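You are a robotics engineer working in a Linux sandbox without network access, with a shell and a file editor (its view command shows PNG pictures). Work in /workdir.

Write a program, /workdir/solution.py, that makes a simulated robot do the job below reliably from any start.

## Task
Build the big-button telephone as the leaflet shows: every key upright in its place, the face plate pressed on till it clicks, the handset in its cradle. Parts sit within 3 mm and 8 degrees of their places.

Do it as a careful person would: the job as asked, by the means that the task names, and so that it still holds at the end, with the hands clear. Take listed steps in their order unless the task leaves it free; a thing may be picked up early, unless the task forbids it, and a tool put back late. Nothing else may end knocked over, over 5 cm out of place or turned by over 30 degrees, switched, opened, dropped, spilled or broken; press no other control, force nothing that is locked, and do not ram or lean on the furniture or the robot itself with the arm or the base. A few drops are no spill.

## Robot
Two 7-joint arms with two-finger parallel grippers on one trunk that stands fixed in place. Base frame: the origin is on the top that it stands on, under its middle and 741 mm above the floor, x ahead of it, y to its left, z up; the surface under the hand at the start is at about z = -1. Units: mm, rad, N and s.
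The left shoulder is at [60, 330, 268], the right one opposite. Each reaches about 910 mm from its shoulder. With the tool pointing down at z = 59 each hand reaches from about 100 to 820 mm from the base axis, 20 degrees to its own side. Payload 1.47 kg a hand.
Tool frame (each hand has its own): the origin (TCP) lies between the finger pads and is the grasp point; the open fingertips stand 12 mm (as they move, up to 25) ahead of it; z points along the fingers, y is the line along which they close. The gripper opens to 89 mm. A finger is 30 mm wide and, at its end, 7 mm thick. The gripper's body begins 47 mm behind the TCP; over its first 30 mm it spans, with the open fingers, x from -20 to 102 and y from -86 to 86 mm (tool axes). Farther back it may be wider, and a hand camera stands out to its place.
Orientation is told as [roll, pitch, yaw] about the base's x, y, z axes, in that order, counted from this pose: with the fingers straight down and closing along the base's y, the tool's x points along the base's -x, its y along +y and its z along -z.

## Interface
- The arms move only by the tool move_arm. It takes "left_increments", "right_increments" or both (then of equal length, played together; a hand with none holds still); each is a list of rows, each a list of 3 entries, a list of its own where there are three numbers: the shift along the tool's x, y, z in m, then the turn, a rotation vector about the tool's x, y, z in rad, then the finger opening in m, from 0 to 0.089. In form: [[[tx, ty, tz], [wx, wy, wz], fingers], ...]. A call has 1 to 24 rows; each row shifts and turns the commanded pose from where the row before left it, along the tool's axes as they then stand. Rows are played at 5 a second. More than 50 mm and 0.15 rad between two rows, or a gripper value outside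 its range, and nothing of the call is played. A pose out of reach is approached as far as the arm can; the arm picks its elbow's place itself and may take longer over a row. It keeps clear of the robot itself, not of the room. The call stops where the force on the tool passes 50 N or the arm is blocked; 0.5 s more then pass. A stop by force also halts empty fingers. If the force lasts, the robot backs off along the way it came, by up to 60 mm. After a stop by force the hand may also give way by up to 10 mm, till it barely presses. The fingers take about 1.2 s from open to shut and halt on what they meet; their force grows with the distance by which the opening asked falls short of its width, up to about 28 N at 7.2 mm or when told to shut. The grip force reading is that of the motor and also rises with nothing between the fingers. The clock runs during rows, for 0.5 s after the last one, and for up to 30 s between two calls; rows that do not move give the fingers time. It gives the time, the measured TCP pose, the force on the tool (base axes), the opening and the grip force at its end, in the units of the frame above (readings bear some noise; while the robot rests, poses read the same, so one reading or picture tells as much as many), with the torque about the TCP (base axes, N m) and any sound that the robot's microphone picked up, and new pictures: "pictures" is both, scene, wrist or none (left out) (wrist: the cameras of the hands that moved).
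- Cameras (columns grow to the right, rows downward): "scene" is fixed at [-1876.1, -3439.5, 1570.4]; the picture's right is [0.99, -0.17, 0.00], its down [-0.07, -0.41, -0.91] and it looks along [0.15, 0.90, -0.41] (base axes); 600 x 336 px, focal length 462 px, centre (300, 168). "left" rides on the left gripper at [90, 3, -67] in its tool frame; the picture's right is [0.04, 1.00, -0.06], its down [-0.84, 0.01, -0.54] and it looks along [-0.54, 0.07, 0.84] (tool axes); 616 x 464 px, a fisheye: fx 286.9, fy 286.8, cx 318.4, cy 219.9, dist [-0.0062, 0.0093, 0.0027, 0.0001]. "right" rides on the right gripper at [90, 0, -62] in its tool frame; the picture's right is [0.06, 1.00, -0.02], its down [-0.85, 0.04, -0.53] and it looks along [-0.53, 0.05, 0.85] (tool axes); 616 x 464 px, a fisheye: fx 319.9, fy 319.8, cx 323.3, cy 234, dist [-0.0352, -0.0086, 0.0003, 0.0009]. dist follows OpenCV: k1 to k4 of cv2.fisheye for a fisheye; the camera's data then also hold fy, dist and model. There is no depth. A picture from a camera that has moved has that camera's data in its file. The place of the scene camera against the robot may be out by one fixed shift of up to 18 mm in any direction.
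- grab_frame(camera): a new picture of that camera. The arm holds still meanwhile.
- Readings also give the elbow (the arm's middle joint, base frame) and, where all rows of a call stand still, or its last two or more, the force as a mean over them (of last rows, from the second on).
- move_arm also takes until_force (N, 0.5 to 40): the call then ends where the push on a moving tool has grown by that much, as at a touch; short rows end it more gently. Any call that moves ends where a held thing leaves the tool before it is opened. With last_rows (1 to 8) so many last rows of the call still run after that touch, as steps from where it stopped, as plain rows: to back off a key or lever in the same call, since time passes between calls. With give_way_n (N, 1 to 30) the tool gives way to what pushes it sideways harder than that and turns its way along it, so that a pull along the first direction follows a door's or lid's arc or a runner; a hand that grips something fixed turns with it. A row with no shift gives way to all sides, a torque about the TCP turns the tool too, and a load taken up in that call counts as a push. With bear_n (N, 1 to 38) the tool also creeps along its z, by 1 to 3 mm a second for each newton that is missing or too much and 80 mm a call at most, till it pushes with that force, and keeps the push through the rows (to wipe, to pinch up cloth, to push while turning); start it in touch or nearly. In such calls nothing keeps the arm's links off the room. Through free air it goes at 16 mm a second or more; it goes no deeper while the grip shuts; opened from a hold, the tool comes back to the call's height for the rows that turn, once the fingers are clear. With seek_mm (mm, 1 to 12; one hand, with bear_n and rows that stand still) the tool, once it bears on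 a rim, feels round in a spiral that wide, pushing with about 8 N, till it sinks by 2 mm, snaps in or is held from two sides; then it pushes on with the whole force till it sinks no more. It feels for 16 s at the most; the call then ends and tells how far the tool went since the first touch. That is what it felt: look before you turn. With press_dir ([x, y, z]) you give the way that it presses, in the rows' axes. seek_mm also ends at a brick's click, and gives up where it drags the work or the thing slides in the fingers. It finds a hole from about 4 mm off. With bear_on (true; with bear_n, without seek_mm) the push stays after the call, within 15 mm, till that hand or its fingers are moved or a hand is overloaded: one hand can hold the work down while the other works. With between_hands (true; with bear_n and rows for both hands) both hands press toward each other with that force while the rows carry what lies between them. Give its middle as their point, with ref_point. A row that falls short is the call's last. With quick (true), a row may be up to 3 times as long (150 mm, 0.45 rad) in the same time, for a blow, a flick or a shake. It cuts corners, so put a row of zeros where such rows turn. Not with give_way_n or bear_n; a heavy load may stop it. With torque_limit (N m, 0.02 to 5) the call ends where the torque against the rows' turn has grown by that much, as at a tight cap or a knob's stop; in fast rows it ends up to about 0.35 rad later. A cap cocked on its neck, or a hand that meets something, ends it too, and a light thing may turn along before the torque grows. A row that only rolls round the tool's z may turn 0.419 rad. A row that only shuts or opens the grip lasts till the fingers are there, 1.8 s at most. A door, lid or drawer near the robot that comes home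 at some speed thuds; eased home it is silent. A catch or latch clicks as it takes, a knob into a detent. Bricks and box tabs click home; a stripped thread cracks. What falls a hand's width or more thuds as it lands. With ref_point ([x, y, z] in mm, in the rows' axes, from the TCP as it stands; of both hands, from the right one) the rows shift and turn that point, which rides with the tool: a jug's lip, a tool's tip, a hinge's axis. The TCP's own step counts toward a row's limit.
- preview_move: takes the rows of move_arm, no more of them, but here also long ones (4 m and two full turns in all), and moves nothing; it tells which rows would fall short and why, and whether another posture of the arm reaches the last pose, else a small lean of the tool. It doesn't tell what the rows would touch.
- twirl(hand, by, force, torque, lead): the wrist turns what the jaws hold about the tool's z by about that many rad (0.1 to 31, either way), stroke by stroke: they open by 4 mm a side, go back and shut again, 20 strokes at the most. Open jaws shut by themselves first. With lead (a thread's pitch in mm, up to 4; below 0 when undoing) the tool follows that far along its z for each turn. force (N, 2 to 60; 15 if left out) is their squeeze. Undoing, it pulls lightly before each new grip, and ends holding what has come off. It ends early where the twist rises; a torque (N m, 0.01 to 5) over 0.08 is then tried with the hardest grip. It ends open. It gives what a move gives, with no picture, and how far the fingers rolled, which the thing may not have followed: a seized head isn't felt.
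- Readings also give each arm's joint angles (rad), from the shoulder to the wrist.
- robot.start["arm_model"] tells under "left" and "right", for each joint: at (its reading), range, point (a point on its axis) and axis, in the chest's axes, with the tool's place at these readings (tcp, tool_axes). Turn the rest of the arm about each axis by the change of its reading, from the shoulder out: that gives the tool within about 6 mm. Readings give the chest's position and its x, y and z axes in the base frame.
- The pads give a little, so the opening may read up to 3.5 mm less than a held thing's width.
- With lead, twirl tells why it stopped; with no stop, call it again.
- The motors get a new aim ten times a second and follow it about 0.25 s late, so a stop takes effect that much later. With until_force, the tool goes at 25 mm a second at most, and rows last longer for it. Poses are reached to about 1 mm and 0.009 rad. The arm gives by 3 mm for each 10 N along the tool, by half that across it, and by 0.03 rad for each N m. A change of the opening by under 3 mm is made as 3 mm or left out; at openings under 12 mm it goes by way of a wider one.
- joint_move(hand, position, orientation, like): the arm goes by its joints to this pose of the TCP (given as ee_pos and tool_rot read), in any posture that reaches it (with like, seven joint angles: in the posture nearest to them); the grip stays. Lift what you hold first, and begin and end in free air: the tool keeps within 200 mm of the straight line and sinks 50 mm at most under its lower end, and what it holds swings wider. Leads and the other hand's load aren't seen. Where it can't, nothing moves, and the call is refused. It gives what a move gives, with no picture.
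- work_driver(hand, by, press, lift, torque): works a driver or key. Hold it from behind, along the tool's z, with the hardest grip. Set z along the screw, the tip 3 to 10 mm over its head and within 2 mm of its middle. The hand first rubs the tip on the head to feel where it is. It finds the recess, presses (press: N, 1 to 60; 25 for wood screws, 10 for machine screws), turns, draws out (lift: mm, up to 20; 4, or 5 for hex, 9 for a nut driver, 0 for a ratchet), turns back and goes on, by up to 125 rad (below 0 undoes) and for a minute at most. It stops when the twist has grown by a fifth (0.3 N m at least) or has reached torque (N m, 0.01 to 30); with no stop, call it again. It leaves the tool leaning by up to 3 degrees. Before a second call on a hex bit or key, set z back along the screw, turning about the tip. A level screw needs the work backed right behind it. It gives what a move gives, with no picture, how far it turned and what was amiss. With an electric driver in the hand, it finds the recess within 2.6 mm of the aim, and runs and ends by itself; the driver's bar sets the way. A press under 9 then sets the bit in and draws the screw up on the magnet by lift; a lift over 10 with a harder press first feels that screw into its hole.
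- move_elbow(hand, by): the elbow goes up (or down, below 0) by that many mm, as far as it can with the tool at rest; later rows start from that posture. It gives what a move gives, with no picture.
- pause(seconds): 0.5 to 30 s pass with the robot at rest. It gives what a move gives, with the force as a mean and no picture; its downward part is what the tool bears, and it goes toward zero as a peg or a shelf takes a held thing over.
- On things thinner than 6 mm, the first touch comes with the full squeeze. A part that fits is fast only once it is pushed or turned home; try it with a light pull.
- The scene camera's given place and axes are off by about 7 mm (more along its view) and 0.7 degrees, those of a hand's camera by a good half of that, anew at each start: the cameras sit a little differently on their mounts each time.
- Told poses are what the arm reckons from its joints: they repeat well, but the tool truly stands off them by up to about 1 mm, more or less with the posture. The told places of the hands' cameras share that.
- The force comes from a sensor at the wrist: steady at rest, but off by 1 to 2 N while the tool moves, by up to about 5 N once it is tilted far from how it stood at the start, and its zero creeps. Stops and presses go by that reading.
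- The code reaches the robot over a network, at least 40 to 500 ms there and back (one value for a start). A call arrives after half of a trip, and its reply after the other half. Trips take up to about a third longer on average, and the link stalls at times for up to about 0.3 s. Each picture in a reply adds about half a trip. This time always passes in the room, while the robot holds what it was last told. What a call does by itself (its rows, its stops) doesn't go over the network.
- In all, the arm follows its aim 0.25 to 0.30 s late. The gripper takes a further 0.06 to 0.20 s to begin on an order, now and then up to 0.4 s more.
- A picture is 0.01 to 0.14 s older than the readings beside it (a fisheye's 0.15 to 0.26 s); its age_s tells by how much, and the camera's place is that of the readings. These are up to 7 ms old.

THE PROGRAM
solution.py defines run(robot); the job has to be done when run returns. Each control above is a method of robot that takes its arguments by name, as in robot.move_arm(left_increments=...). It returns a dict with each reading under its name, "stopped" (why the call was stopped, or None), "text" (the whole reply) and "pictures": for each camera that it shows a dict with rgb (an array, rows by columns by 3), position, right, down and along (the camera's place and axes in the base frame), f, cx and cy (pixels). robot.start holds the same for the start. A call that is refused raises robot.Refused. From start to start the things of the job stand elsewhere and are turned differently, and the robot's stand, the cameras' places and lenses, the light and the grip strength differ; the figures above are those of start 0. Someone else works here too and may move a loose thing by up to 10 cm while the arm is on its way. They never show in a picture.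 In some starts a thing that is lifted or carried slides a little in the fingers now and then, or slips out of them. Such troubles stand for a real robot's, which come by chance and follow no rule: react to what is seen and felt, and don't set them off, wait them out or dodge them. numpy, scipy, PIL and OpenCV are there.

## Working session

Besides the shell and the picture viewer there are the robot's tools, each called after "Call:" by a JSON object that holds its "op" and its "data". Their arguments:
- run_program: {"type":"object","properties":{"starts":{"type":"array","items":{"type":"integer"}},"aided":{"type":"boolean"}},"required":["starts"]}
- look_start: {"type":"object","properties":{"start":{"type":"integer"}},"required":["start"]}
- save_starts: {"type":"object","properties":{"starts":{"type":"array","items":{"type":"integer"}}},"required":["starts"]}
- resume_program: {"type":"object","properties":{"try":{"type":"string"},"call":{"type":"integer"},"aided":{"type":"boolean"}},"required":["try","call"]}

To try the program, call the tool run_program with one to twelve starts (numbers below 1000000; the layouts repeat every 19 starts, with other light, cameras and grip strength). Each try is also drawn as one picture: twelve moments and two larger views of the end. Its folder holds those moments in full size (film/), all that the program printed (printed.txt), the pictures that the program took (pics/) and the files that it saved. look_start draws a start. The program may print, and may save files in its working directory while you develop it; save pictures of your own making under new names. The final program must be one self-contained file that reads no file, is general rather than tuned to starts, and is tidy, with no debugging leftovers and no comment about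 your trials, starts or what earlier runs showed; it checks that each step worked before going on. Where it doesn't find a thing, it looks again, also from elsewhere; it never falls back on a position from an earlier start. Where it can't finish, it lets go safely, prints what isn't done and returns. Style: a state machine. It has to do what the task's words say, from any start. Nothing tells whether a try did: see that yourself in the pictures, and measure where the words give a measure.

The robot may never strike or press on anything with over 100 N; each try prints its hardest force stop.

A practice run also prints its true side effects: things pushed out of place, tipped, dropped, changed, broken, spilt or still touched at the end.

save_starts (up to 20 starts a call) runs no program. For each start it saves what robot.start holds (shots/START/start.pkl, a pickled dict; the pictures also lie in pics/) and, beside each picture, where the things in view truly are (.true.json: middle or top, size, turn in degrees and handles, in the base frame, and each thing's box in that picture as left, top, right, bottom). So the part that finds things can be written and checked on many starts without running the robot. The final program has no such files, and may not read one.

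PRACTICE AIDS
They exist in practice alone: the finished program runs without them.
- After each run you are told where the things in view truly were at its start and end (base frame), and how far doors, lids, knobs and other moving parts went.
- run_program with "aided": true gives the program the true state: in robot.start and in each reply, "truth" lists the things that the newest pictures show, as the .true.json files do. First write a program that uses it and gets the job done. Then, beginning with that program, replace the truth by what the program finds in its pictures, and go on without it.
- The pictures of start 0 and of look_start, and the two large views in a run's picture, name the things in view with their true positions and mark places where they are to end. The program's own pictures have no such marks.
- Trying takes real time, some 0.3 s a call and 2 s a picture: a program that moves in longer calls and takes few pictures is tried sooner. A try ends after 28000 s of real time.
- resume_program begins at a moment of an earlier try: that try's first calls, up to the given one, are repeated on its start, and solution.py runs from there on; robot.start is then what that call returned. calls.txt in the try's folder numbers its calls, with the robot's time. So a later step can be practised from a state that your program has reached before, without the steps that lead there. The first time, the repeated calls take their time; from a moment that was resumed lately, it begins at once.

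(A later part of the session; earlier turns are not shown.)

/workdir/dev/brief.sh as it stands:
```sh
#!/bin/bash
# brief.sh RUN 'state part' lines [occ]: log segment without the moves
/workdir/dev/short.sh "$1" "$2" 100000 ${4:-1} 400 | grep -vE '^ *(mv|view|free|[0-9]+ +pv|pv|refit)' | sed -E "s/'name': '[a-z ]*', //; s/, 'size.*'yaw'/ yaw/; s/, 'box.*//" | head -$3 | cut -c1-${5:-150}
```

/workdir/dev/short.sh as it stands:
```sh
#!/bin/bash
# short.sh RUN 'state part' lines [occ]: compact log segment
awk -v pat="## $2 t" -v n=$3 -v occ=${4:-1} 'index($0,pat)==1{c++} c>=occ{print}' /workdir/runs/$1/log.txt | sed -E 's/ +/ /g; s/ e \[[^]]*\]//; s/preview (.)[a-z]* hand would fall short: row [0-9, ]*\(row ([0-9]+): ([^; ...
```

```bash
cd /workdir && sed -n 1,214p src/45_parts.py
```

```text
# --------------------------------------------------------------------------- the parts

TILTS = [np.zeros(3)] + [0.4 * spin(k * np.pi / 3)[0] for k in range(6)]
MOST_TILT = 0.8
MOST_LEAN = 0.25


class Part:
    """A loose part. Its frame lies in the middle of its underside; the sizes of each kind are for scale 1.

    SEAT, ENTRY       its place in the housing's frame, and the height over that at which it begins to go in
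    TURNS             the turns that leave it looking as it did
    EDGES, FACE       the edges that it is found by, and the height of the main ones
    RAISED            blocks that stand on its face
    LIES_AT           the height of its underside over the mat when it lies loose
    PALE, TINTS       whether it shows light, and bounds on how much greener than red and than blue it is
    CERTAIN, SHOWING  the share of its edges that has to fit where it lies loose, and in its seat
    GRIPS             for each grip the tool's yaw, the x and y between the fingertips, and the width between them
    GRIP_LEVEL        the height that the fingertips come down to
    CHATTERS          whether it chatters when it is clamped while it still rests on the mat
    HOVER, RELEASE    from where over its seat it is measured against the housing, and how high over it it is let go
    PRESS, CLICKS     the spot where it is pushed home with the fingers' opening for that, and whether it clicks then
    """

    SIZE = SEAT = ENTRY = FACE = EDGES = GRIPS = GRIP_LEVEL = PRESS = TINTS = None
    TURNS = (0.0, np.pi)
    RAISED = ()
    LIES_AT = RELEASE = WEIGHT = 0.0
    HOVER = (0.0, 0.0, 22.0)
    CLICKS = CHATTERS = PALE = False
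    CERTAIN, SHOWING = 0.8, 0.55

    def __init__(self, name, scale):
        self.name, self.scale, self.size = name, scale, scale * np.array(self.SIZE)
        self.grip_depth = self.size[2] - scale * self.GRIP_LEVEL
        self.pose, self.certainty = None, 0.0
        self.handled = self.seated = self.tumbled = False
        self.least_certainty, self.misses = self.CERTAIN, []
        self.failed_grasps, self.presses = [], 0

    def forget(self):
        self.pose, self.certainty, self.tumbled = None, 0.0, False

    def is_ruled_out(self, pose):
        """Tells whether the part was twice thought to be there, and was not."""
        return sum(norm((pose.p - miss)[:2]) < 15 for miss in self.misses) >= 2

    def edges(self, eye):
        hidden = [Box(*corners).hides(eye, self.EDGES[:, :3], -0.3) for corners in self.RAISED]
        return self.EDGES[~np.any(hidden, axis=0)] if hidden else self.EDGES

    def blocks(self, pose):
        x, y, z = self.SIZE
        body = (-x / 2, -y / 2, 0), (x / 2, y / 2, self.FACE if self.RAISED else z)
        return [Box(*(self.scale * np.array(corners)), pose) for corners in (body, *self.RAISED)]

    def holds(self):
        """Ways to pinch the part where it lies, as (tool's pose, width, drawback, whether the hold is a rough one)."""
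        for (yaw, x, y, width), flip, lean in itertools.product(self.GRIPS, (0.0, np.pi), LEANS):
            spot, width = self.scale * np.array([x, y, self.GRIP_LEVEL]), self.scale * width
            drawback = 12 * abs(lean) + norm(np.subtract((x, y), self.GRIPS[0][1:3])) / 5
            yield self.pose @ pinch(spot, yaw + flip, lean, width), width, drawback, abs(lean) > MOST_LEAN

    def fit(self, pose, views, leeway, reach, axes=np.eye(3), blocks=()):
        """Fits a pose, whose edges may be `reach` mm out, to the views. Gives it with the least share that fits.

        `leeway` tells how far the part may be shifted along the axes and turned about them.
        The told place of each earlier view may be a little out against that of the last.
        """
        models, pivot = [], pose(self.scale * self.FACE * UP)
        for view in views:
            edges = self.edges(pose.local(view.camera.p) / self.scale)
            models.append(edges[view.sees(pose(self.scale * edges[:, :3]), blocks)])
            if len(models[-1]) < 0.3 * len(edges):
                return pose, 0.0
        cameras, leeway = [view.camera for view in views], np.r_[leeway, [0.3] * 3 * (len(views) - 1)]

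        def arrange(unknowns):
            motion = Pose(pivot + axes @ unknowns[:3], turn(axes @ unknowns[3:6])) @ Pose(-pivot)
            earlier = [Pose(camera.p + shift, camera.R) for camera, shift in zip(cameras, unknowns[6:].reshape(-1, 3))]
            return motion @ pose, self.scale, earlier + cameras[-1:]

        sharpness, best = max(view.pixels_per_mm(pivot) for view in views), (pose, 0.0)
        for widest in (reach / 3, reach):
            radii = np.maximum(np.ceil(widest * sharpness * 0.65 ** np.arange(6)), 2)
            unknowns, shares = fit_edges(views, models, arrange, leeway, radii)
            if min(shares) > best[1] + 0.02:
                best = arrange(unknowns)[0], min(shares)
        return best

    def measure(self, views):
        """Where the part lies by two views. A tilt too small to be told from none is taken for none."""
        pose, share = self.fit(self.pose, views, (5, 5, 6, 0.2, 0.2, 0.1), 6.0)
        trace("free %.2f" % share, pose)  # DEV
        if pose.tilt * self.size.max() < 2.4:
            face = Pose().raised(self.scale * self.FACE)
            level = Pose(pose(face.p), spin(pose.yaw)) @ face.inverse()
            return self.fit(level, views, (5, 5, 6, 1e-5, 1e-5, 0.1), 1.0)
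        return pose, share

    def settle(self, rough, view, tilts=TILTS):
        """Fits a roughly known pose to a view, trying these tilts as long as it fits badly."""
        reach, face = 4 + self.size.max() / 15, Pose(rough(self.scale * self.FACE * UP))
        best = self.fit(rough, [view], (10, 10, 4, 0.06, 0.06, 0.2), reach)
        for tilt in tilts:
            if best[1] > 0.88:
                break
            pose = face.moved(0.0, tilt) @ face.inverse() @ rough
            for _ in range(2):
                pose, share = self.fit(pose, [view], (10, 10, 8, 0.3, 0.3, 0.2), reach)
            if share > best[1] + 0.05 and pose.tilt < MOST_TILT:
                best = pose, share
        return best

    def search(self, view, floor, tilts):
        """Looks all over a view for this part, lying face up. Gives (pose, certainty), the likeliest first."""
        found, face = [], self.scale * self.FACE
        spacing, radius = max(self.size.max() / 60, 1.3), self.size.max() / 2
        yaws = np.arange(0, 2 * np.pi / len(self.TURNS), 1.5 * spacing / radius)
        plane, outline = Pose().raised(floor + self.LIES_AT + face), self.edges(1e3 * UP)
        for pose, _ in find_outlines(view, outline, plane, yaws, spacing, 5, [self.scale]):
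            pose, share = self.settle(pose.raised(-face), view, tilts)
            if view.sees(pose(self.scale * outline[:, :3])).mean() > 0.7:
                found.append((self.right_way_round(view, pose), share - self.colour_misfit(view, pose)))
        return sorted(found, key=lambda entry: -entry[1])

    def right_way_round(self, view, pose):
        """The pose, turned as the print on the part tells where its edges do not."""
        return pose

    def colour_misfit(self, view, pose):
        """How far the colour of what shows on the part's top is from an even one within its TINTS."""
        top = plane_grid(pose @ Pose(self.size * UP), *0.36 * self.size[:2], 2.5)
        red, green, blue = np.log(np.maximum(view.colours(top)[view.sees(top)], 0) + 10).T
        if not self.TINTS or not len(green):
            return 0.0
        self.last = np.median(green - red), np.median(green - blue), np.std(red - blue), np.std(green)  # DEV
        excesses = [np.std(green) - 0.17]
        for tint, (low, high) in zip((green - red, green - blue), self.TINTS):
            excesses += [low - np.median(tint), np.median(tint) - high, 3 * (np.std(tint) - 0.05)]
        return 3 * max(0.0, *excesses)


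class Board(Part):
    SIZE, FACE, LIES_AT, WEIGHT = (105.9, 51.7, 10.0), 1.7, 7.0, 0.3
    SEAT, ENTRY, SHOWING = Housing.BOARD_POCKET - 11.4 * UP, 11.4, 0.35
    TURNS, PALE = (0.0,), True
    RAISED = [((-36.4, -16.3, 1.7), (36.4, 16.3, 10.0))]
    GRIPS, GRIP_LEVEL = [(0.0, 0.0, 0.0, 32.6)], 3.2
    EDGES = np.vstack([rectangle_edges(FACE * UP, SIZE, LESS_GREEN, 2.5),
                       rectangle_edges(10.0 * UP, (72.7, 32.7), ANY_CHANGE, 8.0),
                       circle_edges(np.array([45.2, 13.4, 9.8]), 3.8, LESS_BLUE, 10),
                       circle_edges(np.array([-45.2, -13.4, 9.8]), 3.8, LESS_BLUE, 10)])
    CHIPS = np.array([(-28.8, 21.0, FACE), (47.4, -8.7, FACE), (22.5, 0.6, FACE), (17.1, -22.2, FACE)])

    def right_way_round(self, view, pose):
        return max((pose, pose @ Pose(R=spin(np.pi))),
                   key=lambda turned: np.sum(view.colours(turned(self.scale * self.CHIPS)) @ LESS_GREEN))


class Speaker(Part):
    SIZE, FACE = (34.4, 34.4, 11.0), 11.0
    SEAT, ENTRY = Housing.SPEAKER_RING, 3.8
    TURNS = tuple(np.arange(12) * np.pi / 6)
    GRIPS, GRIP_LEVEL = [(yaw, 0.0, 0.0, 34.2) for yaw in TURNS[:6]], 4.5
    PRESS = (0.0, 0.0, FACE), 18.0
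    EDGES = np.vstack([circle_edges(FACE * UP, 17.2, DARKER), circle_edges(FACE * UP, 15.2, LIGHTER),
                       circle_edges(FACE * UP, 4.3, DARKER, 16)])


class Display(Part):
    SIZE, FACE = (66.9, 26.8, 17.3), 17.3
    SEAT, ENTRY = Board.SEAT + Board.FACE * UP, 8.3
    GRIPS, GRIP_LEVEL = [(0.0, x, 0.0, 26.8) for x in (0.0, -22.0, 22.0)], 9.5
    PRESS = (0.0, 0.0, FACE), 13.0
    PALE, CERTAIN, TINTS = True, 0.68, ((-0.2, 0.17), (0.05, 0.42))
    EDGES = np.vstack([rectangle_edges(FACE * UP, SIZE, ANY_CHANGE, 2.0),
                       rectangle_edges(FACE * UP, (61.6, 21.2), LESS_YELLOW, 2.5)])

    def edges(self, eye):
        """Close under the hand the shiny frame mirrors the fingers, so that any colour may show on it."""
        return self.EDGES if eye[2] > 130 else self.EDGES * (np.arange(12) < 9)


class Plate(Part):
    SIZE, FACE, LIES_AT, WEIGHT = (121.4, 175.3, 16.2), 3.0, 6.0, 0.8
    SEAT, ENTRY = np.array([33.7, 0.35, 0.0]), 13.0
    TURNS = (0.0,)
    RAISED = [((-43.0, 21.2, 3.0), (43.0, 34.8, 16.2))]
    GRIPS, GRIP_LEVEL = [(0.0, 0.0, 28.0, 13.6)], 5.8
    PRESS = (0.0, 28.0, 16.2), 0.0
    CLICKS = CHATTERS = True
    EDGES = np.vstack([rectangle_edges(FACE * UP, SIZE, ANY_CHANGE),
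                       rectangle_edges(np.array([0.0, 54.6, FACE]), (69.0, 28.9), LIGHTER)]
                      + [rectangle_edges(np.array([32.0 * i, 3.6 - 25.0 * j, 3.0]), (27.1, 20.4), LIGHTER, 7.0)
                         for i in (-1, 0, 1) for j in range(4)])


class Handset(Part):
    SIZE, FACE, WEIGHT = (46.0, 178.0, 40.0), 34.0, 1.5
    SEAT, ENTRY = Housing.SPEAKER_RING - 7.7 * UP, 7.7
    GRIPS, GRIP_LEVEL = [(np.pi / 2, 0.0, y, 46.0) for y in (0.0, -20.0, 20.0)], 20.0
    HOVER = (-70.0, 0.0, 30.0)
    PALE, CERTAIN, TINTS = True, 0.9, ((-0.22, 0.12), (-0.15, 0.35))
    CORE = np.array([(x, end * y, z) for x in (-21, 21) for end in (-1, 1)
                     for y, z in ((0.5, 38.0), (73.0, 34.0), (87.0, 22.0), (86.0, 2.0))])

    def edges(self, eye):
        edges = outline_edges(self.CORE, 2.0, eye, ANY_CHANGE, 3.0)
        return edges[(edges[:, 2] > 15) | (abs(edges[:, 1]) > 46)]
```

```bash
cd /workdir && cat src/50_bench.py src/40_housing.py
```

```text
# --------------------------------------------------------------------------- the work place

class Leaflet:
    """The leaflet on its easel behind the housing, which the hands have to keep clear of."""

    SIZE, SLOPE = (412.0, 297.0), turn((np.radians(59), 0.0, 0.0))
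    EDGES = rectangle_edges(np.zeros(3), SIZE, ANY_CHANGE)
    LINES = np.vstack([rectangle_edges(np.array([0.0, -14.5, 0.0]), size, ANY_CHANGE)
                       for size in ((133.0, 257.0), (398.0, 85.5))])

    @classmethod
    def find(cls, view, housing):
        """Gives the room that it takes up; all of the room behind the housing if it does not show."""
        plane = housing.pose @ Pose((0.0, 290.0, 100.0), cls.SLOPE)
        (rough, scale), = find_outlines(view, np.vstack([cls.EDGES, cls.LINES]), plane, np.radians(np.arange(-6, 7)),
                                        3.0, 1, np.arange(0.9, 1.11, 0.025))
        rough = Pose(rough.p, plane.R)

        def arrange(unknowns):
            return rough.moved(unknowns[:3], unknowns[3] * UP), scale + unknowns[4], [view.camera]

        edges = cls.EDGES[view.sees(rough(scale * cls.EDGES[:, :3]))]
        unknowns, (share,) = fit_edges([view], [edges], arrange, (8, 8, 8, 0.1, 0.02), (12, 8, 5, 3, 2))
        pose, scale, _ = arrange(unknowns)
        eye, foot = view.camera.p, pose((0.0, -scale * cls.SIZE[1] / 2, 0.0))
        stretch = (housing.floor - 6 - eye[2]) / (foot[2] - eye[2])
        pose, (x, y) = Pose(eye + stretch * (pose.p - eye), pose.R), stretch * scale * np.array(cls.SIZE) / 2 + 3
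        trace("leaflet %.2f" % share, pose((0, -y + 3, 0)), "%.1f" % np.degrees(pose.yaw), round(2 * x - 6))  # DEV
        if share < 0.4:
            return Box((-900, -200, -200), (900, 160, 10), plane)
        return Box((-x, -y, -200), (x, y, 2), pose)


class Bench:
    """What is known of the housing, the parts and the things round them."""

    ROBOT_MAST = (Post((0, 0), 54, -30, 0), Post((0, 0), 49, 0, 56), Post((0, 0), 40, 56, 86),
                  Post((-88, 0), 36, 86, 125), Box((-125, -27, 86), (74, 27, 108)),
                  Box((-150, -17, 108), (17, 17, 900)))

    def __init__(self, arms):
        self.fixtures, self.feet = list(self.ROBOT_MAST), []
        for arm in arms:
            foot = Pose(arm.shoulder).at_height(0.0)
            self.fixtures.append(Post(foot.p, 75, -30, 330))
            self.feet.append(Box((-86, -86, -20), (86, 86, 6), foot))
        self.housing = self.leaflet = self.reader = None
        self.parts, self.keys, self.overviews = [], [], []

    def lay_out(self):
        """Makes the parts, in the leaflet's order, at the housing's scale."""
        scale = self.housing.scale
        self.reader = LegendReader(scale)
        self.keys = [Key(number, scale) for number in range(12)]
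        self.parts = [Board("circuit board", scale), Speaker("speaker", scale), Display("display", scale), *self.keys,
                      Plate("face plate", scale), Handset("handset", scale)]

    def find_housing_again(self, view):
        housing, before = self.housing, self.housing.pose
        for pose, _ in find_outlines(view, Housing.EDGES, before, np.arange(-0.8, 0.81, 0.05), 4.0, 3, [housing.scale]):
            housing.pose = pose
            if housing.refit([view], (10, 10, 1e-5, 0.1, 1e-5), (10, 6, 4, 2), blocks=self.seated_blocks()) > 0.6:
                return
        housing.pose = before

    def seat(self, part):
        return self.housing.spot(part.SEAT)

    def wants_press(self, part):
        """Tells whether a part has begun to go into its seat, and pushing it there has not proved vain."""
        pose = self.seat(part).inverse() @ part.pose
        turned = min(abs(wrap(pose.yaw - yaw)) for yaw in part.TURNS)
        started = norm(pose.p[:2]) < 3 and pose.p[2] < part.ENTRY - 1.5 and turned < 0.3 and pose.tilt < 0.35
        return part.PRESS and started and part.presses < 2

    def is_buried(self, view, part, pose):
        """Tells whether a pose would put the part behind the leaflet, into the housing's body or under the table."""
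        x, y, z = self.housing.pose.local(pose.p) / self.housing.scale
        if abs(x) < Housing.SIZE[0] / 2 - 5 and abs(y) < Housing.SIZE[1] / 2 - 5:
            fits_in = part.size.max() < 50 or norm(pose.p - self.seat(part).p) < 12
            return not part.handled or z < (-14 if fits_in else -6)
        return z < -Housing.SIZE[2] - 20 or self.leaflet.hides(view.camera.p, pose.p)

    def shows_seated(self, view, part):
        """Tells whether a view shows the part within 3 mm and a few degrees of its place."""
        seat = self.seat(part)
        pose, share = part.fit(seat, [view], (0.7, 0.7, 0.7, 0.01, 0.01, 0.05), 3.0, blocks=self.seated_blocks())
        trace("check %.2f" % share, seat.inverse() @ pose, trace_error(part, seat))  # DEV
        if part in self.keys and self.reader.confirm(view, part, pose) < 0.8:
            return False
        return share > part.SHOWING and norm(pose.p - seat.p) < 3.0 and abs(wrap(pose.yaw - seat.yaw)) < 0.1

    def seated_blocks(self):
        return [block for part in self.parts if part.seated for block in part.blocks(self.seat(part))]

    def stems(self):
        return [self.housing.block(key.SEAT + key.STEM) for key in self.keys if not key.seated]

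    def dark_and_pale(self, but):
        """The blocks of all that is known on the mat but one part: those that may show dark, and the pale ones."""
        dark = self.stems() + [self.housing.block(corners) for corners in Housing.BRACKETS]
        pale = [self.housing.block(Housing.BODY)]
        for part in self.parts:
            if part is not but and (part.seated or part.pose):
                body, *raised = part.blocks(self.seat(part) if part.seated else part.pose)
                (pale if part.PALE else dark).append(body)
                dark += raised
        return dark, pale

    def low_obstacles(self, but):
        return sum(self.dark_and_pale(but), [])

    def lies_awry(self, part):
        """Tells whether the part is a key that has come down tilted or on top of something."""
        return part in self.keys and part.handled and (part.pose.tilt > 0.3 or part.pose.p[2] > self.housing.floor + 7)

    def clutter(self, spot, radius):
        """0 if the mat round a spot showed bare in an overview, and up to 1 if something lay there."""
        grid = plane_grid(spot, radius, radius, 2.0)
        blues = [view.colours(grid)[..., 2] for view in self.overviews if view.sees(spot.p[None]).all()]
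        return min([1.0] + [30 * np.mean(blue < 0.65 * np.percentile(blue, 80)) for blue in blues])

    def dark_patch(self, view, key, spot):
        """The likeliest place round a spot for a key that shows no legend, or None."""
        dark, pale = self.dark_and_pale(key)
        shades = Shades(view, np.r_[spot[:2], self.housing.pose.p[2]], 130, dark + self.fixtures + self.feet, pale)
        return next((patch for patch in shades.patches() if not key.is_ruled_out(Pose(patch))), None)

    def find_tumbled(self, views, key, spot):
        """The pose of a key that lies any way up near a spot, by views from several sides; or None."""
        dark, pale = self.dark_and_pale(key)
        solids = dark + pale[1:] + [self.housing.block(corners) for corners in Housing.SOLIDS]
        pose, scores = TumbledKey(key.size, [Shades(view, spot, 70, dark, pale) for view in views], solids).fit()
        guesses = [pose, pose @ Pose(R=spin(np.pi)), key.pose]
        fits = [key.fit(guess, views, (3, 3, 3, 0.2, 0.2, 0.2), 4.0)[0] for guess in guesses if guess]
        legends = [sorted(self.reader.confirm(view, key, fit) for view in views)[-2:] for fit in fits]
        best = np.argmax(np.sum(legends, axis=1))
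        trace("tumbled", scores, np.array(legends[best]), fits[best], trace_error(key, fits[best]))  # DEV
        self.last = scores, fits[best]  # DEV
        shape_fits = (scores > (0.1, 0.2, 0.03)).all() and scores.sum() > 0.93
        return fits[best] if shape_fits or min(legends[best]) > 0.75 else None

    def notice(self, view, parts, floor, tilts=()):
        """Notes where these parts lie, at about the height `floor`. With one key, it notes all that show."""
        if any(part in self.keys for part in parts):
            found = [self.reader.identify(view, spot, self.keys) for spot in self.reader.prints(view, floor)]
            for certainty, key, pose in sorted(found, key=lambda entry: entry[0]):
                if key and not key.seated and certainty > max(key.least_certainty, key.certainty - 0.03):
                    if not self.is_buried(view, key, pose):
                        self.note(key, pose, certainty)
        for part in parts:
            if part not in self.keys:
                for pose, certainty in part.search(view, floor, tilts):
                    possible = not self.is_buried(view, part, pose) and not part.is_ruled_out(pose)
                    if possible and certainty > part.least_certainty:
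                        self.note(part, pose, certainty)
                        break

    def note(self, part, pose, certainty):
        for other in self.parts:
            if other is not part and other.pose and norm((other.pose.p - pose.p)[:2]) < 10:
                other.forget()
        trace("note", part.name, pose, "%.2f" % certainty) if not part.pose or norm(part.pose.p - pose.p) > 6 else None  # DEV
        part.pose, part.certainty = pose, certainty

# --------------------------------------------------------------------------- the housing

class Housing:
    """The telephone's base. Its frame lies in the middle of its deck; sizes are for scale 1."""

    SIZE = np.array([202.0, 188.0, 21.0])
    KEYPAD, KEY_PITCH = np.array([33.7, -33.5, 0.0]), np.array([32.0, 25.0])
    BOARD_POCKET, SPEAKER_RING = np.array([33.7, 54.9, 0.0]), np.array([-67.2, 0.1, 0.0])
    BARE_SPOT = (-29.0, -10.0, 0.0)
    BODY = (-101, -94, -21), (101, 94, 0)
    BRACKETS = [((78 * x, 71 * y, -21), (110 * x, 103 * y, -12)) for x in (-1, 1) for y in (-1, 1)]
    SOLIDS = ((-101, -94, -21), (101, 94, -8)), ((-42, -94, -21), (101, 27, 0)), ((-389, -134, -27), (456, 193, -21))
    OVER_THE_MAT = (-389, -134, -900), (456, 193, 900)
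    EDGES = np.vstack([
        rectangle_edges(KEYPAD, KEY_PITCH * (3, 4), LIGHTER),
        rectangle_edges(BOARD_POCKET, (107.4, 53.6), LIGHTER),
        rectangle_edges(SPEAKER_RING + (0, 64.4, 0), (47.9, 48.9), LIGHTER, 4.0),
        rectangle_edges(SPEAKER_RING - (0, 64.4, 0), (47.9, 48.9), LIGHTER, 4.0),
        circle_edges(SPEAKER_RING + 3.8 * UP, 17.6, LIGHTER, 20),
        circle_edges(SPEAKER_RING + 3.8 * UP, 20.15, DARKER, 20),
        rectangle_edges(-1.5 * UP, (200.6, 187.4), DARKER, 10.0)])

    def __init__(self, pose, scale):
        self.pose, self.scale = pose, scale

    @classmethod
    def find(cls, view):
        """Searches an overview picture for the housing. Gives None if it does not show."""
        found = []
        for pose, scale in find_outlines(view, cls.EDGES, Pose().raised(cls.SIZE[2] + 4),
                                         np.radians(np.arange(0, 360, 3.0)), 4.0, 3, (0.94, 0.98, 1.02, 1.06)):
            housing = cls(pose, scale)
            found.append((housing.refit([view], (10, 10, 0.01, 0.1, 0.05), (10, 6, 4, 2)), housing))
        share, housing = max(found, key=lambda entry: entry[0])
        trace("housing", [round(entry[0], 2) for entry in found], housing.pose, housing.scale)  # DEV
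        return housing if share > 0.5 else None

    def edges_in(self, view, blocks):
        return self.EDGES[view.sees(self.pose(self.scale * self.EDGES[:, :3]), blocks)]

    def refit(self, views, leeway, radii, mount_leeway=(0.0, 0.0), blocks=(), least_share=0.0):
        """Fits the place, turn and size of the housing, and the error of the camera's mount, to the views."""
        arm = views[0].arm
        models = [self.edges_in(view, blocks) for view in views]
        if min(map(len, models)) < 40:
            return 0.0

        def arrange(unknowns):
            mount_error = arm.mount_error @ Pose(unknowns[5:8], turn(unknowns[8:]))
            return (self.pose.moved(unknowns[:3], unknowns[3] * UP), self.scale + unknowns[4],
                    [view.told @ mount_error for view in views])

        unknowns, shares = fit_edges(views, models, arrange, np.r_[leeway, np.repeat(mount_leeway, 3)], radii)
        if min(shares) >= least_share:
            self.pose, self.scale, cameras = arrange(unknowns)
            arm.mount_error = views[0].told.inverse() @ cameras[0]
        return min(shares)

    @property
    def floor(self):
        """The height of the mat that the housing stands on."""
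        return self.pose.p[2] - self.scale * self.SIZE[2]

    def block(self, corners):
        return Box(*(self.scale * np.array(corners)), self.pose)

    def spot(self, point):
        """The frame, with the housing's axes, at a point of its drawing."""
        return self.pose @ Pose(self.scale * np.asarray(point))
```

```bash
cd /workdir && grep -H "held thing left" runs/*/printed.txt | sed -E 's/runs\/([^/]*)\/printed.txt:/\1 /; s/: stopped.*//' | head -40; ls runs | wc -l; cat src/60_pilot.py
```

```text
009_start13       mv r t109.8 n1 [414.1   8.3  42.1] rot [  1.3   0.1 -91. ] e [ -2.7   0.  -10.6] F [-0.1 -0.8  3.3] w 23.0 0.2 q [ 1.3  0.4 -0.5  2.2  0.3  0.6 -1. ]  stopped in row 1 (right hand): the held thing left the tool; the commanded pose is now the measured one 
009_start13       mv l t170.3 n1 [353.6 115.3  63.4] rot [-0.1  0.1 -1.9] e [ -1.1   3.5 -10.3] F [ 0.   0.2 -0.3] w 21.8 0.3 q [ 1.7 -0.1 -1.   2.6 -0.1  0.6 -2.5]  stopped in row 1 (left hand): the held thing left the tool; the commanded pose is now the measured one 
009_start13       mv r t209.3 n1 [408.9   8.6  55.8] rot [ -0.3   0.1 -92.6] e [ -0.4  -0.7 -14.4] F [ 0.2 -0.7  1.1] w 14.8 0.1 q [ 1.   0.3 -0.2  2.2  0.1  0.7 -0.8]  stopped in row 1 (right hand): the held thing left the tool; the commanded pose is now the measured one 
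009_start13       mv r t683.8 n2 [371.9 255.2  53.7] rot [  0.   -0.1 -90.8] e [-0.4  0.1  0. ] F [0.4 0.1 0.2] w 0.0 18.7 q [ 1.3  0.9 -0.3  1.3  0.3  1.  -0.6]  stopped in row 2 (right hand): the held thing left the tool; the commanded pose is now the measured one 
009_start13 face plate, pick
029_start193 display, align
82


# --------------------------------------------------------------------------- planning

CRUISE_HEIGHT = 52.0
SIDESTEPS = [np.zeros(3)] + [length * spin(k * np.pi / 4)[0] for length in (20, 40, 60) for k in range(8)]
OPEN_MIDDLE = (290.0, 0.0)
HUBS = [(), (OPEN_MIDDLE,), ((330.0, 170.0),), ((330.0, -170.0),), ((200.0, 110.0),), ((200.0, -110.0),)]


def with_costs(choices, extra_cost):
    """Adds a cost to each of these sorted (cost, choice) pairs and sorts them anew, only as far as they are needed."""
    queue = []
    for order, (cost, choice) in enumerate(choices):
        while queue and queue[0][0] <= cost:
            yield heapq.heappop(queue)[::2]
        heapq.heappush(queue, (cost + extra_cost(choice), order, choice))
    yield from (entry[::2] for entry in sorted(queue) if np.isfinite(entry[0]))


class Grasp:
    """A way to hold a part: `held` is its pose in the tool's frame. A rough one is good only for setting it aside."""

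    def __init__(self, arm, part, held, width, rough):
        self.arm, self.part, self.held, self.width, self.rough = arm, part, held, width, rough
        self.opening, self.free_force = WIDE_OPEN, None

    def tool_for(self, pose):
        """Where the tool is when the part has this pose."""
        return pose @ self.held.inverse()

    @property
    def lean(self):
        """The tool's lean when the part is upright."""
        return np.arctan2(self.held.R[0, 2], -self.held.R[2, 2])

    @property
    def resting_tool(self):
        """The tool's axes, at yaw zero, that bring the part as nearly upright as the hand can."""
        middle = (min(LEANS) + max(LEANS)) / 2
        return Pose(R=tool_axes(0.0, np.clip(middle + wrap(self.lean - middle), min(LEANS), max(LEANS))))

    @property
    def length(self):
        """How far the part stretches along the pads."""
        return abs(self.held.R[0]) @ self.part.size

    def likeness(self, other):
        """1 for the same grasp, less for another one with the same hand, and 0 with the other hand."""
        alike = norm(turn_vector(self.held.R @ other.held.R.T)) < 0.1
        return (self.arm is other.arm) * (1.0 if alike else 0.3)

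    def close_on(self, pose):
        """The fingers, closing on a part that lay at this pose, have centred it and turned it square to them."""
        change = self.arm.pose.inverse() @ pose @ self.held.inverse()
        pads = (tip_length(self.width) - 4) * UP
        pitch = turn(turn_vector(change.R) * (0, 1, 0))
        self.held = Pose(change(pads) * (1, 0, 1), pitch) @ Pose(-pads) @ self.held

    def slides(self):
        """Poses that the part may have taken between the fingers, the likeliest first."""
        pads = Pose((tip_length(self.width) - 4) * UP)
        shifts = [x for x in (0, 10, -10, 20, -20, 30, -30) if abs(x) < 5 + self.length / 3]
        for pitch, z, x in itertools.product((0.0, 0.17, -0.17, 0.35, -0.35), (0, 8), shifts):
            yield pads @ Pose((x, 0, z), turn((0.0, pitch, 0.0))) @ pads.inverse() @ self.held

    def points(self):
        load = [block.surface(18.0) for block in self.part.blocks(self.held)]
        return np.vstack([hand_points(round(self.width)), *load])


class Planner:
    """Chooses ways and grasps that the arms can follow and that keep clear of what is on the bench."""

    def __init__(self, bench):
        self.bench = bench

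    def aloft(self, pose, points, height=CRUISE_HEIGHT):
        """The pose, raised until the points pass over all that lies on the table."""
        floor = self.bench.housing.floor if self.bench.housing else 0.0
        return pose.raised(max(0.0, floor + height - pose(points)[:, 2].min()))

    def way_out(self, pose, points):
        """The nearest pose aloft, and well clear of the fixtures, to which the way is straight; or None."""
        aloft, points = self.aloft(pose, points), pose(points)
        near = [fixture for fixture in self.bench.fixtures if clearance(points, [fixture]) < 80]
        for sidestep in SIDESTEPS:
            shift = aloft.p + sidestep - pose.p
            if all(clearance(points + share * shift, near) > 3 + 7 * share for share in (1.0, 0.25, 0.5, 0.75)):
                return aloft.moved(sidestep)
        return None

    def is_free(self, arm, pose, points, margin=6.0):
        return arm.reach_margin(pose) > 0 and clearance(pose(points), self.bench.fixtures) > margin

    def sweep(self, arm, start, end, hubs):
        """Poses from start to end by way of the hubs, with the last joint turning evenly."""
        corners = np.array([start.p, *[(x, y, (start.p[2] + end.p[2]) / 2) for x, y in hubs], end.p])
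        lengths = np.r_[0, np.cumsum(norm(np.diff(corners, axis=0), axis=1) + 1e-6)]
        (lean, yaw), (last_lean, _) = lean_and_yaw(start.R @ FINGERS_DOWN), lean_and_yaw(end.R @ FINGERS_DOWN)
        twist = arm.twist_after(arm.twist_now(), end) - arm.twist_now()

        def pose_at(share):
            place = [np.interp(share * lengths[-1], lengths, values) for values in corners.T]
            leaning = turn(lean + share * (last_lean - lean))
            swing = wrap(arm.heading(Pose(place, leaning @ FINGERS_DOWN)) - arm.heading(start))
            return Pose(place, leaning @ tool_axes(yaw + swing + share * twist))

        shares = np.linspace(0, 1, 25)
        fine = [pose_at(share) for share in shares]
        rows = np.r_[0, np.cumsum([max(norm(b.p - a.p) / 40, norm(turn_vector(b.R @ a.R.T)) / 0.135, 1e-6)
                                   for a, b in zip(fine, fine[1:])])]
        return [pose_at(share) for share in np.interp(np.linspace(0, rows[-1], int(rows[-1]) + 2), rows, shares)]

    def route(self, arm, target, points):
        """The poses of a way to the target for a tool with these points, or None."""
        start, end = (self.way_out(pose, points) or self.aloft(pose, points) for pose in (arm.aim, target))
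        margin = min(6.0, *(clearance(pose(points), self.bench.fixtures) - 1 for pose in (start, end)))
        previews = 0
        for extra, hubs in itertools.product((0.0, 70.0, 220.0), HUBS):
            way = [self.aloft(pose.raised(-extra), points).raised(extra) for pose in self.sweep(arm, start, end, hubs)]
            if all(self.is_free(arm, pose, points, margin) for pose in way[1:]):
                poses = arm.line(*way, target, step=45.0)
                if arm.can_follow(poses):
                    return poses
                previews += 1
                if previews == 3:
                    break
        return None

    def placings(self, grasp, twist):
        """The part's poses in its seat that the arm can give it, the one with the least turning first."""
        arm, found = grasp.arm, []
        for yaw in grasp.part.TURNS:
            tool = grasp.tool_for(self.bench.seat(grasp.part) @ Pose(R=spin(yaw)))
            if abs(arm.twist(tool)) < EASY_TWIST and self.is_free(arm, tool, hand_points(round(grasp.width))):
                found.append((abs(arm.twist(tool) - twist), yaw))
        return sorted(found)

    def grasps(self, part, arms, busy_arm):
        """The ways to take a part from where it lies, the best first."""
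        pose = part.pose
        ground = min(block.corners[:, 2].min() for block in part.blocks(pose))
        near = [block for block in self.bench.low_obstacles(part) if block.distance(pose.p) < 170]
        near.append(Box((-300, -300, -50), (300, 300, -1), Pose(pose.p).at_height(ground)))
        choices = sorted(((cost + 1.5 * (arm is not busy_arm), Grasp(arm, part, tool.inverse() @ pose, width, rough))
                          for tool, width, cost, rough in part.holds() for arm in arms), key=lambda choice: choice[0])
        choices = with_costs(choices, lambda grasp: self.effort(grasp, grasp.tool_for(pose)))
        return (grasp for _, grasp in with_costs(choices, lambda grasp: self.fit_in(grasp, grasp.tool_for(pose), near)))

    def effort(self, grasp, tool):
        """How awkward a grasp is for the arm, from the taking to the putting down."""
        arm = grasp.arm
        twist, margin = arm.twist(tool), arm.reach_margin(tool)
        if margin <= 0 or abs(twist) >= EASY_TWIST:
            return np.inf
        placings = [] if grasp.rough else self.placings(grasp, twist)
        turning = 0.4 * abs(twist - arm.twist_now()) + (0.4 * placings[0][0] if placings else 8)
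        strain = 1.6 * max(0, abs(twist) - 2.6) + max(0, 25 - margin) / 8
        regrasps = np.interp((grasp.resting_tool @ grasp.held).tilt, (0.3, 0.65, 1.45, 1.9), (0, 1, 1, 2))
        return turning + strain + 8 * regrasps + 4 * sum(map(grasp.likeness, grasp.part.failed_grasps))

    def fit_in(self, grasp, tool, obstacles):
        """Gives a grasp the opening that leaves the fingers the most room, and tells how awkward its place is."""
        above = tool.raised(grasp.part.grip_depth + 14)
        if not self.is_free(grasp.arm, tool, hand_points(round(grasp.width)), 4.0):
            return np.inf
        openings = [round(grasp.width + gap) for gap in (16, 11, 7)]
        shut, *rooms = (clearance(tool(hand_points(opening)), obstacles) for opening in [round(grasp.width)] + openings)
        room, grasp.opening = max((min(room, shut + 1.5, 0.2 * (opening - grasp.width)), opening)
                                  for room, opening in zip(rooms, openings))
        hand = hand_points(grasp.opening)
        points = np.vstack([tool(hand), above(hand)])
        if room < -3 or clearance(points, self.bench.fixtures) < 4 or not self.way_out(above, hand):
            return np.inf
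        far_out = max(0, abs(points[:, 1]).max() - 520, points[:, 0].max() - 700)
        return 2 * (3.3 - room) + 30 * (room < 0.5) + far_out / 10

    def stances(self, arm, eye, *attitudes):
        """The free ones of the tool poses that have the camera at `eye` and one of these (yaw, lean)."""
        poses = [Pose(eye, tool_axes(*attitude)) @ Pose(-arm.camera_in_tool.p) for attitude in attitudes]
        return (pose for pose in poses if self.is_free(arm, pose, hand_points(WIDE_OPEN), 12.0))

    def sights(self, arm, spot, eye):
        """Up to three free tool poses that have the camera at `eye` and the spot well in its view."""
        def shows(pose):
            right, down, along = (pose @ arm.camera_in_tool).local(spot)
            return abs(right) < 0.75 * along and -0.55 * along < down < 0.4 * along - 0.3 * abs(right)

        def grazes_a_finger(pose):
            return any(block.placed(pose).hides(eye, spot, 14.0) for block in finger_blocks(WIDE_OPEN))

        heading = np.arctan2(eye[1] - arm.shoulder[1], eye[0] - arm.shoulder[0])
        attitudes = [(heading + arm.outward * aside, lean)
                     for lean in (0.35, 0.55, 0.0, -0.3) for aside in (0.5, 1.1, 1.8, 2.8, -0.8, -1.5, -2.4)]
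        return sorted(filter(shows, self.stances(arm, eye, *attitudes)), key=grazes_a_finger)[:3]

    def viewpoints(self, grasp):
        """Poses like that of a grasp, from which the camera looks down on the part."""
        part, arm, points = grasp.part, grasp.arm, hand_points(grasp.opening)
        tool = grasp.tool_for(part.pose)
        lean, _ = lean_and_yaw(tool.R @ FINGERS_DOWN)
        shares = max(0.0, 0.85 - grasp.length / 180), 0.3, 0.0
        for (height, righting), share in itertools.product(((115, 0.0), (165, 0.0), (205, 0.6)), shares):
            pose = tool.moved(0.0, -righting * lean)
            offset = pose(arm.camera_in_tool.p) - part.pose.p
            rise = height + part.size[2] + part.size.max() / 4 - offset[2]
            pose = self.aloft(pose.moved(np.r_[-share * offset[:2], rise]), points)
            ray = (pose @ arm.camera_in_tool).local(part.pose.p)
            if ray[2] > 0.8 * norm(ray) and self.is_free(arm, pose, points):
                yield pose

    def resting_places(self, grasp):
        """Tool poses that put the held part down on free spots of the mat, the handiest first."""
        arm, part, housing, found = grasp.arm, grasp.part, self.bench.housing, []
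        obstacles, radius = self.bench.low_obstacles(part) + self.bench.fixtures, norm(part.size[:2]) / 2
        corners = part.blocks(grasp.resting_tool @ grasp.held)[0].corners
        resting = grasp.resting_tool.moved(-np.r_[corners.mean(0)[:2], grasp.resting_tool(grasp.points())[:, 2].min()])
        for x, y in itertools.product(np.arange(-330.0, 400.0, 25.0), np.arange(-105.0, 170.0, 25.0)):
            spot = housing.spot((x, y, -Housing.SIZE[2]))
            on_mat = -housing.block(Housing.OVER_THE_MAT).distance(spot.p)
            room = min(clearance(spot.p + 6 * UP, obstacles), on_mat + 0.2 * radius) - radius
            if room < -0.4 * radius or norm((spot.p - arm.shoulder)[:2]) < 270:
                continue
            cost = 5 * self.bench.clutter(spot, radius + 10) + norm(spot.p - arm.aim.p) / 100 - min(room, 30) / 6
            for yaw in np.arange(8) * np.pi / 4:
                tool = spot @ Pose(R=spin(yaw)) @ resting
                if arm.reach_margin(tool) > 15 and abs(arm.twist(tool)) < 2.6:
                    found.append((cost + abs(arm.twist(tool) - arm.twist_now()), tool))
        for _, tool in sorted(found, key=lambda entry: entry[0]):
            if clearance(tool(grasp.points()), obstacles) > 8:
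                yield tool
```

```bash
cd /workdir && sed -n '50,200p' dev/off.py; awk '/^class Key\(/,/^class LegendReader/' src/45_parts.py; cat src/47_tumbled.py
```

```text
            cv2.circle(im, (int(round((w - 1) / 2 + x / sp)), int(round((h - 1) / 2 - y / sp))), 2 if x % 50 == 0 and y % 50 == 0 else 1, (255, 255, 0) if x == 0 or y == 0 else (255, 0, 0), -1)
    return im
TRUE_NAME = dict(zip(["key " + c for c in "123456789*0#"], [n + " keycap" for n in "one two three four five six seven eight nine star zero hash".split()]))
TRUE_NAME.update({"circuit board": "telephone circuit board", "speaker": "speaker capsule", "display": "display module", "face plate": "face plate", "handset": "cordless handset"})
def steps(run):
    """list of dict(state, name, snap, views, lines)"""
    d = glob.glob(f"/workdir/runs/{run}")[0]; out = []
    snaps = [eval(l.replace("np.float64", "").replace("np.True_", "True").replace("np.False_", "False"))[1] for l in open(d + "/states.txt")]; cur = None
    for l in open(d + "/log.txt"):
        if l.startswith("## ") and not l.startswith("## survey"):
            w = l.split(); cur = dict(state=w[1], name=" ".join(w[2:-5]), snap=snaps[len(out)], views=[], lines=[]); out.append(cur)
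        elif cur is not None:
            if l.startswith("      view"): cur["views"].append(int(l.split()[1]))
            cur["lines"].append(l.rstrip())
    return out
_benches = {}
def bench_of(snap):
    s = snap["housing"][1]
    if s not in _benches:
        B = _benches[s] = Bench([FakeArm("left"), FakeArm("right")]); B.housing = Housing(Pose(), s); B.lay_out()
        h = np.array(snap["leaflet"][1]); B.leaflet = Box(-h, h, Pose(*snap["leaflet"][0])); B.fixtures.append(B.leaflet)
    B = _benches[s]; B.housing.pose = Pose(*snap["housing"][0])
    for p, (pose, c, seated) in zip(B.parts, snap["parts"]): p.pose, p.certainty, p.seated = pose and Pose(*pose), c, seated
    return B, (B.parts[snap["part"]] if snap["part"] is not None else None)
class Key(Part):
    SIZE, FACE = (25.9, 18.9, 13.2), 13.2
    ENTRY, CERTAIN = 9.8, 0.86
    TURNS = (0.0,)
    GRIPS, GRIP_LEVEL = [(0.0, 0.0, 0.0, 19.0), (np.pi / 2, 0.0, 0.0, 26.0)], 7.1
    RELEASE, PRESS = 5.5, ((0.0, 0.0, FACE), 0.0)
    CORE = Box((-10.95, -7.45, 1.8), (10.95, 7.45, 11.1)).corners
    STEM = np.array([(-3.4, -2.3, -1.0), (3.4, 2.3, 9.5)])
    SKEWS, DEPTHS = (0.0, 0.35, -0.35, 0.7, -0.7), (15.0, 11.5, 9.5, 7.0, 4.5, 3.0)
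    SIGNS = "123456789*0#"

    def __init__(self, number, scale):
        super().__init__(f"key {self.SIGNS[number]}", scale)
        row, column = divmod(number, 3)
        self.number, self.SEAT = number, Housing.KEYPAD + np.r_[Housing.KEY_PITCH * (column - 1, 1.5 - row), 0.8]
        picture = cv2.GaussianBlur(legend_picture(number, 0.1, 9.0)[0], (0, 0), 2)
        rims = cv2.findContours(np.uint8(picture > 0.45), cv2.RETR_LIST, cv2.CHAIN_APPROX_NONE)[0]
        x, y = np.vstack(rims)[::9, 0].T
        slope_y, slope_x = np.gradient(picture)
        inward = np.column_stack([slope_x[y, x], slope_y[y, x], 0 * x])
        bold = norm(inward, axis=1) > 0.048
        inward /= norm(inward, axis=1, keepdims=True)
        self.legend = np.column_stack([0.1 * x - 9, 0.1 * y - 9, 0 * x + self.FACE, np.cross(UP, inward), inward,
                                       np.tile(LIGHTER, (len(x), 1))])[bold]

    def edges(self, eye):
        outline = outline_edges(self.CORE, 2.0, eye, LIGHTER, 1.4)
        return np.vstack([outline, self.legend]) if eye[2] - self.FACE > 0.25 * norm(eye) else outline

    def holds(self):
        """A key may lie any way up. Rough holds take what stands highest of it, even askew, with the pads upright."""
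        if not self.tumbled:
            yield from (hold for hold in super().holds() if not hold[-1])
        surface = self.blocks(self.pose)[0].surface(2.0)
        sides = [(way * axis, size) for axis, size in zip(self.pose.R.T, self.size) for way in (1, -1)]
        for (axis, size), askew, depth in itertools.product(sides, self.SKEWS, self.DEPTHS):
            yaw, level = np.arctan2(-axis[0], axis[1]) + askew, surface[:, 2].max() - depth
            upper = surface[surface[:, 2] > level]
            if abs(axis[2]) > 0.6 or np.ptp(upper @ axis) < size - 0.1:
                continue
            x, y, _ = (upper @ spin(yaw)).T
            for lean, aside in itertools.product(LEANS, (0.0, 10.5, -10.5)):
                tool = pinch(spin(yaw) @ (x.mean() + aside, (y.min() + y.max()) / 2, level), yaw, lean, np.ptp(y))
                drawback = np.hypot(12 * askew, 22 * axis[2]) + 50 / depth + (4 + abs(aside)) * (abs(lean) + 0.3)
                yield tool, np.ptp(y), drawback, True


class LegendReader:


# --------------------------------------------------------------------------- keys that have dropped

class Shades:
    """How light a view is round a spot; the blue of the mat and the green of the board count as light.

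    Its darkness is +1 where it is dark and no known block explains that, and -1 where it is light.
    """

    def __init__(self, view, spot, half, dark_blocks, light_blocks):
        self.eye, self.grid = view.camera.p, plane_grid(Pose(spot), half, half, 1.0)
        red, green, blue = np.maximum(view.colours(self.grid), 0).transpose(2, 0, 1)
        lightness = green + 2 * np.maximum(blue - red, 0) + 2 * np.maximum(green - np.maximum(red, blue), 0)
        unlettered = cv2.morphologyEx(lightness, cv2.MORPH_OPEN, disc(7))
        thick, ground = (cv2.morphologyEx(unlettered, cv2.MORPH_CLOSE, disc(width)) for width in (11, 41))
        share = thick / np.maximum(ground, np.median(thick) + 1)
        darkness = np.clip((0.5 - share) / 0.12, -1, 1) * view.sees(self.grid)
        dark, light = (np.min([block.entry(self.eye, self.grid, margin) for block in blocks], axis=0)
                       for blocks, margin in ((dark_blocks, 1.0), (light_blocks, 0.0)))
        darkness[(cv2.morphologyEx(np.uint8(dark < light), cv2.MORPH_CLOSE, disc(9)) > 0) & (darkness > 0)] = 0.0
        self.darkness, self.levels = cv2.GaussianBlur(np.float32(darkness), (0, 0), 1.0), np.log(lightness + 8)

    def at(self, field, points):
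        corner, rays = self.grid[0, 0], points - self.eye
        cells = np.float32(self.eye + rays * (corner[2] - self.eye[2]) / rays[..., 2:] - corner)
        return cv2.remap(field, cells[..., 0], cells[..., 1], cv2.INTER_LINEAR, borderMode=cv2.BORDER_REPLICATE)

    def contrast(self, lighter, darker):
        return np.tanh((self.at(self.levels, lighter) - self.at(self.levels, darker)) / 0.4)

    def patches(self):
        """The middles of the dark patches that have about a key's size, the likeliest first."""
        dark = np.maximum(self.darkness, 0)
        likeness = cv2.GaussianBlur(dark, (0, 0), 6.0) - cv2.GaussianBlur(dark, (0, 0), 20.0)
        likeness -= norm(self.grid - self.grid.mean((0, 1)), axis=-1) / 500
        return [self.grid[cell] for cell in peaks_of(likeness, 4, 25) if likeness[cell] > 0.1]


class TumbledKey:
    """Finds a key that lies any way up by views from several sides.

    FACES, RIMS and MARKS (the legend on top, the socket below) are points on it, in shares of half its size.
    """

    FACES = np.array([np.roll(point, axis) for axis in range(3)
                      for point in itertools.product((-1, 1), *[np.linspace(-0.75, 0.75, 4)] * 2)])
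    RIMS = np.array([np.roll(point, axis) for axis in range(3)
                     for point in itertools.product(np.linspace(-0.9, 0.9, 4), (-1, 1), (-1, 1))])
    MARKS = np.array([(0.15 * x, (0.15 if z < 0 else 0.4) * y, z)
                      for z in (-1, 1) for x in (-1, -0.4, 0.4, 1) for y in (-1, 0, 1)])

    def __init__(self, size, shades, solids):
        self.size, self.shades, self.spot = size, shades, shades[0].grid.mean((0, 1))
        depths = [solid.entry(self.spot + 1e4 * UP, shades[0].grid) for solid in solids]
        self.tops = np.float32(np.maximum(1e4 * (1 - np.min(depths, axis=0)), -30.0))

    def scores(self, places, axes):
        """For each pose of the middle: how dark the faces show, how sharp the outline, and how plain the marks."""
        def placed(points):
            return places[:, None] + points @ axes.transpose(0, 2, 1)

        half, along = self.size / 2, abs(self.RIMS) < 1
        surface, marks = placed(self.FACES * half), self.MARKS * half
        x, y, z = np.float32(surface - self.shades[0].grid[0, 0]).transpose(2, 0, 1)
        sunk = np.clip(cv2.remap(self.tops, x, y, cv2.INTER_LINEAR) - z - 1, 0, 4).mean(1)
        total = 0
        for shades in self.shades:
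            sight = (shades.eye - self.spot) @ axes / norm(shades.eye - self.spot)
            darkness = shades.at(shades.darkness, surface)
            outward = np.cross(along, sight[:, None])
            lengths = norm(outward, axis=2) + 1e-9
            sides = np.sign(outward * self.RIMS).sum(2) / 2
            outward *= (sides / lengths)[..., None]
            contrast = shades.contrast(*(placed(self.RIMS * (half - 2) + reach * outward) for reach in (3.2, 0.6)))
            marked = shades.contrast(placed(marks), placed(marks + np.sign(marks) * (7.5, 0, 0)))
            facing = np.clip(2 * sight[:, 2:] * self.MARKS[:, 2], 0, 1)
            total += np.array([np.minimum(darkness, 0.5 * darkness).mean(1),
                               (contrast * abs(sides) * lengths) @ (along @ self.size) / 400,
                               (marked * self.MARKS[:, 2] * facing).mean(1)])
        dark, sharp, plain = total / len(self.shades)
        return np.array([dark + 2.5 * np.clip(dark, 0, 0.1) - sunk, sharp, plain])

    def fit(self, count=1000):
        """The best of many trial poses, each bettered by ever smaller random steps. Gives it with its scores."""
        random = np.random.default_rng(0)
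        places = self.spot + random.uniform(-1, 1, (count, 3)) * (15, 15, 22)
        axes, scores = turn(random.normal(0, 1.5, (count, 3))), np.full(count, -np.inf)
        for spread in np.geomspace(4.0, 0.2, 80):
            new_places = places + random.normal(0, spread, (count, 3))
            new_axes = turn(random.normal(0, spread / 10, (count, 3))) @ axes
            new_axes[::5] = axes[::5] @ turn(np.pi / 2 * random.integers(1, 4) * np.eye(3)[random.integers(3)])
            new_scores = self.scores(new_places, new_axes).sum(0)
            better = new_scores > scores
            places[better], axes[better], scores[better] = new_places[better], new_axes[better], new_scores[better]
            kept = np.argsort(-scores)[np.arange(count) % (count - count // 16)]
            places, axes, scores = places[kept], axes[kept], scores[kept]
        return Pose(places[0], axes[0]) @ Pose(-self.size * UP / 2), self.scores(places[:1], axes[:1])[:, 0]
```

```bash
cd /workdir && grep -HE "^[a-z].*held thing left" runs/*/log.txt | sed -E 's/runs\/([^/]*)\/log.txt:/\1 /; s/: stopped.*//' | head -50 | tr '\n' ';'; echo; ls runs | tr '\n' ' ' | sed 's/_start/_/g'; echo; dev/brief.sh 030_start48 'search speaker' 24; echo; dev/brief.sh 030_start52 'search handset' 14
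```

```text
009_start13 face plate, pick;014_start6 circuit board, align;016_start19 face plate, align;016_start19 handset, align;016_start25 key 6, align;016_start35 key 8, align;026_start25 key 4, align;026_start29 key 1, search;028_start132 key #, align;
002_1 003_5 004_5 006_5 007_5 008_13 008_7 009_13 010_13 011_13 012_18 012_2 012_5 013_15 013_17 013_4 013_6 013_8 013_9 014_0 014_1 014_10 014_11 014_12 014_14 014_16 014_17 014_3 014_6 014_7 014_8 015_17 016_19 016_22 016_25 016_29 016_30 016_31 016_35 016_36 017_25 018_29 018_31 018_7 019_29 019_7 020_25 020_29 020_36 020_5 020_7 021_25 021_36 021_5 022_25 023_25 024_25 025_25 026_25 026_29 026_35 026_36 026_5 026_7 028_119 028_120 028_126 028_130 028_131 028_132 029_190 029_191 029_192 029_193 029_194 029_197 030_46 030_47 030_48 030_49 030_51 030_52 
## search speaker t156.6
 note key 7 (291.1, -335.4, 2.6) yaw 150.9 tilt 0.7 0.92
 note key 1 (335.2, -335.7, 2.8) yaw -143.4 tilt 1.1 0.93
 note key # (239.8, -288.9, 3.3) yaw -41.8 tilt 1.1 0.96
 note key 0 (200.2, -124.6, 0.9) yaw -148.1 tilt 18.7 0.98
 note key 4 (265.8, -118.9, 4.2) yaw -175.9 tilt 1.0 0.99
 note key 6 (269.1, -158.4, 4.0) yaw -103.5 tilt 0.5 0.99
 note key 5 (550.4, -248.2, -1.9) yaw -173.9 tilt 0.4 0.94
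 note speaker (502.2, 352.9, 2.6) yaw 0.0 tilt 0.3 0.99
## inspect speaker t211.8
 inspect 1.00 (503.3, 352.7, 2.0) yaw -0.0 tilt 0.6
 note speaker (503.3, 352.7, 2.0) yaw -0.0 tilt 0.6 1.00
## pick speaker t215.3
 pick 0.97 (503.1, 353.3, 2.4) yaw -0.0 tilt 0.0 TRUE-est [-1.1 -0.3 -0.9] yaw -45 tilt 0
 grasp lean -0.00 width 34.3 open 50 rough 0 left 0.00
## align speaker t224.0
 DROP 1 speaker [339.56 179.74 53.98] {'centre': [372.0, 241.0, 12.0] yaw: 75.0, 'tilt': 160, 'foot_top_z': [0.0, 25.0]}
speaker, align: practice drop
## inspect speaker t228.2
## search speaker t228.2
 note handset (415.2, 438.8, 1.1) yaw 88.1 tilt 0.8 1.00
speaker, search: not found
## regroup speaker t379.1
## inspect speaker t385.5

## search handset t1168.9
handset, search: not found
## regroup handset t1308.8
## inspect handset t1308.8
## search handset t1308.8
 note handset (-86.0, -130.5, 5.8) yaw 177.6 tilt 15.5 0.85
## inspect handset t1408.5
 inspect 0.62 (-88.5, -144.4, 10.6) yaw 177.9 tilt 7.3
handset, inspect: not where it was
## regroup handset t1413.8
## inspect handset t1413.8
## search handset t1413.8
handset, search: not found
## regroup handset t1556.5
```

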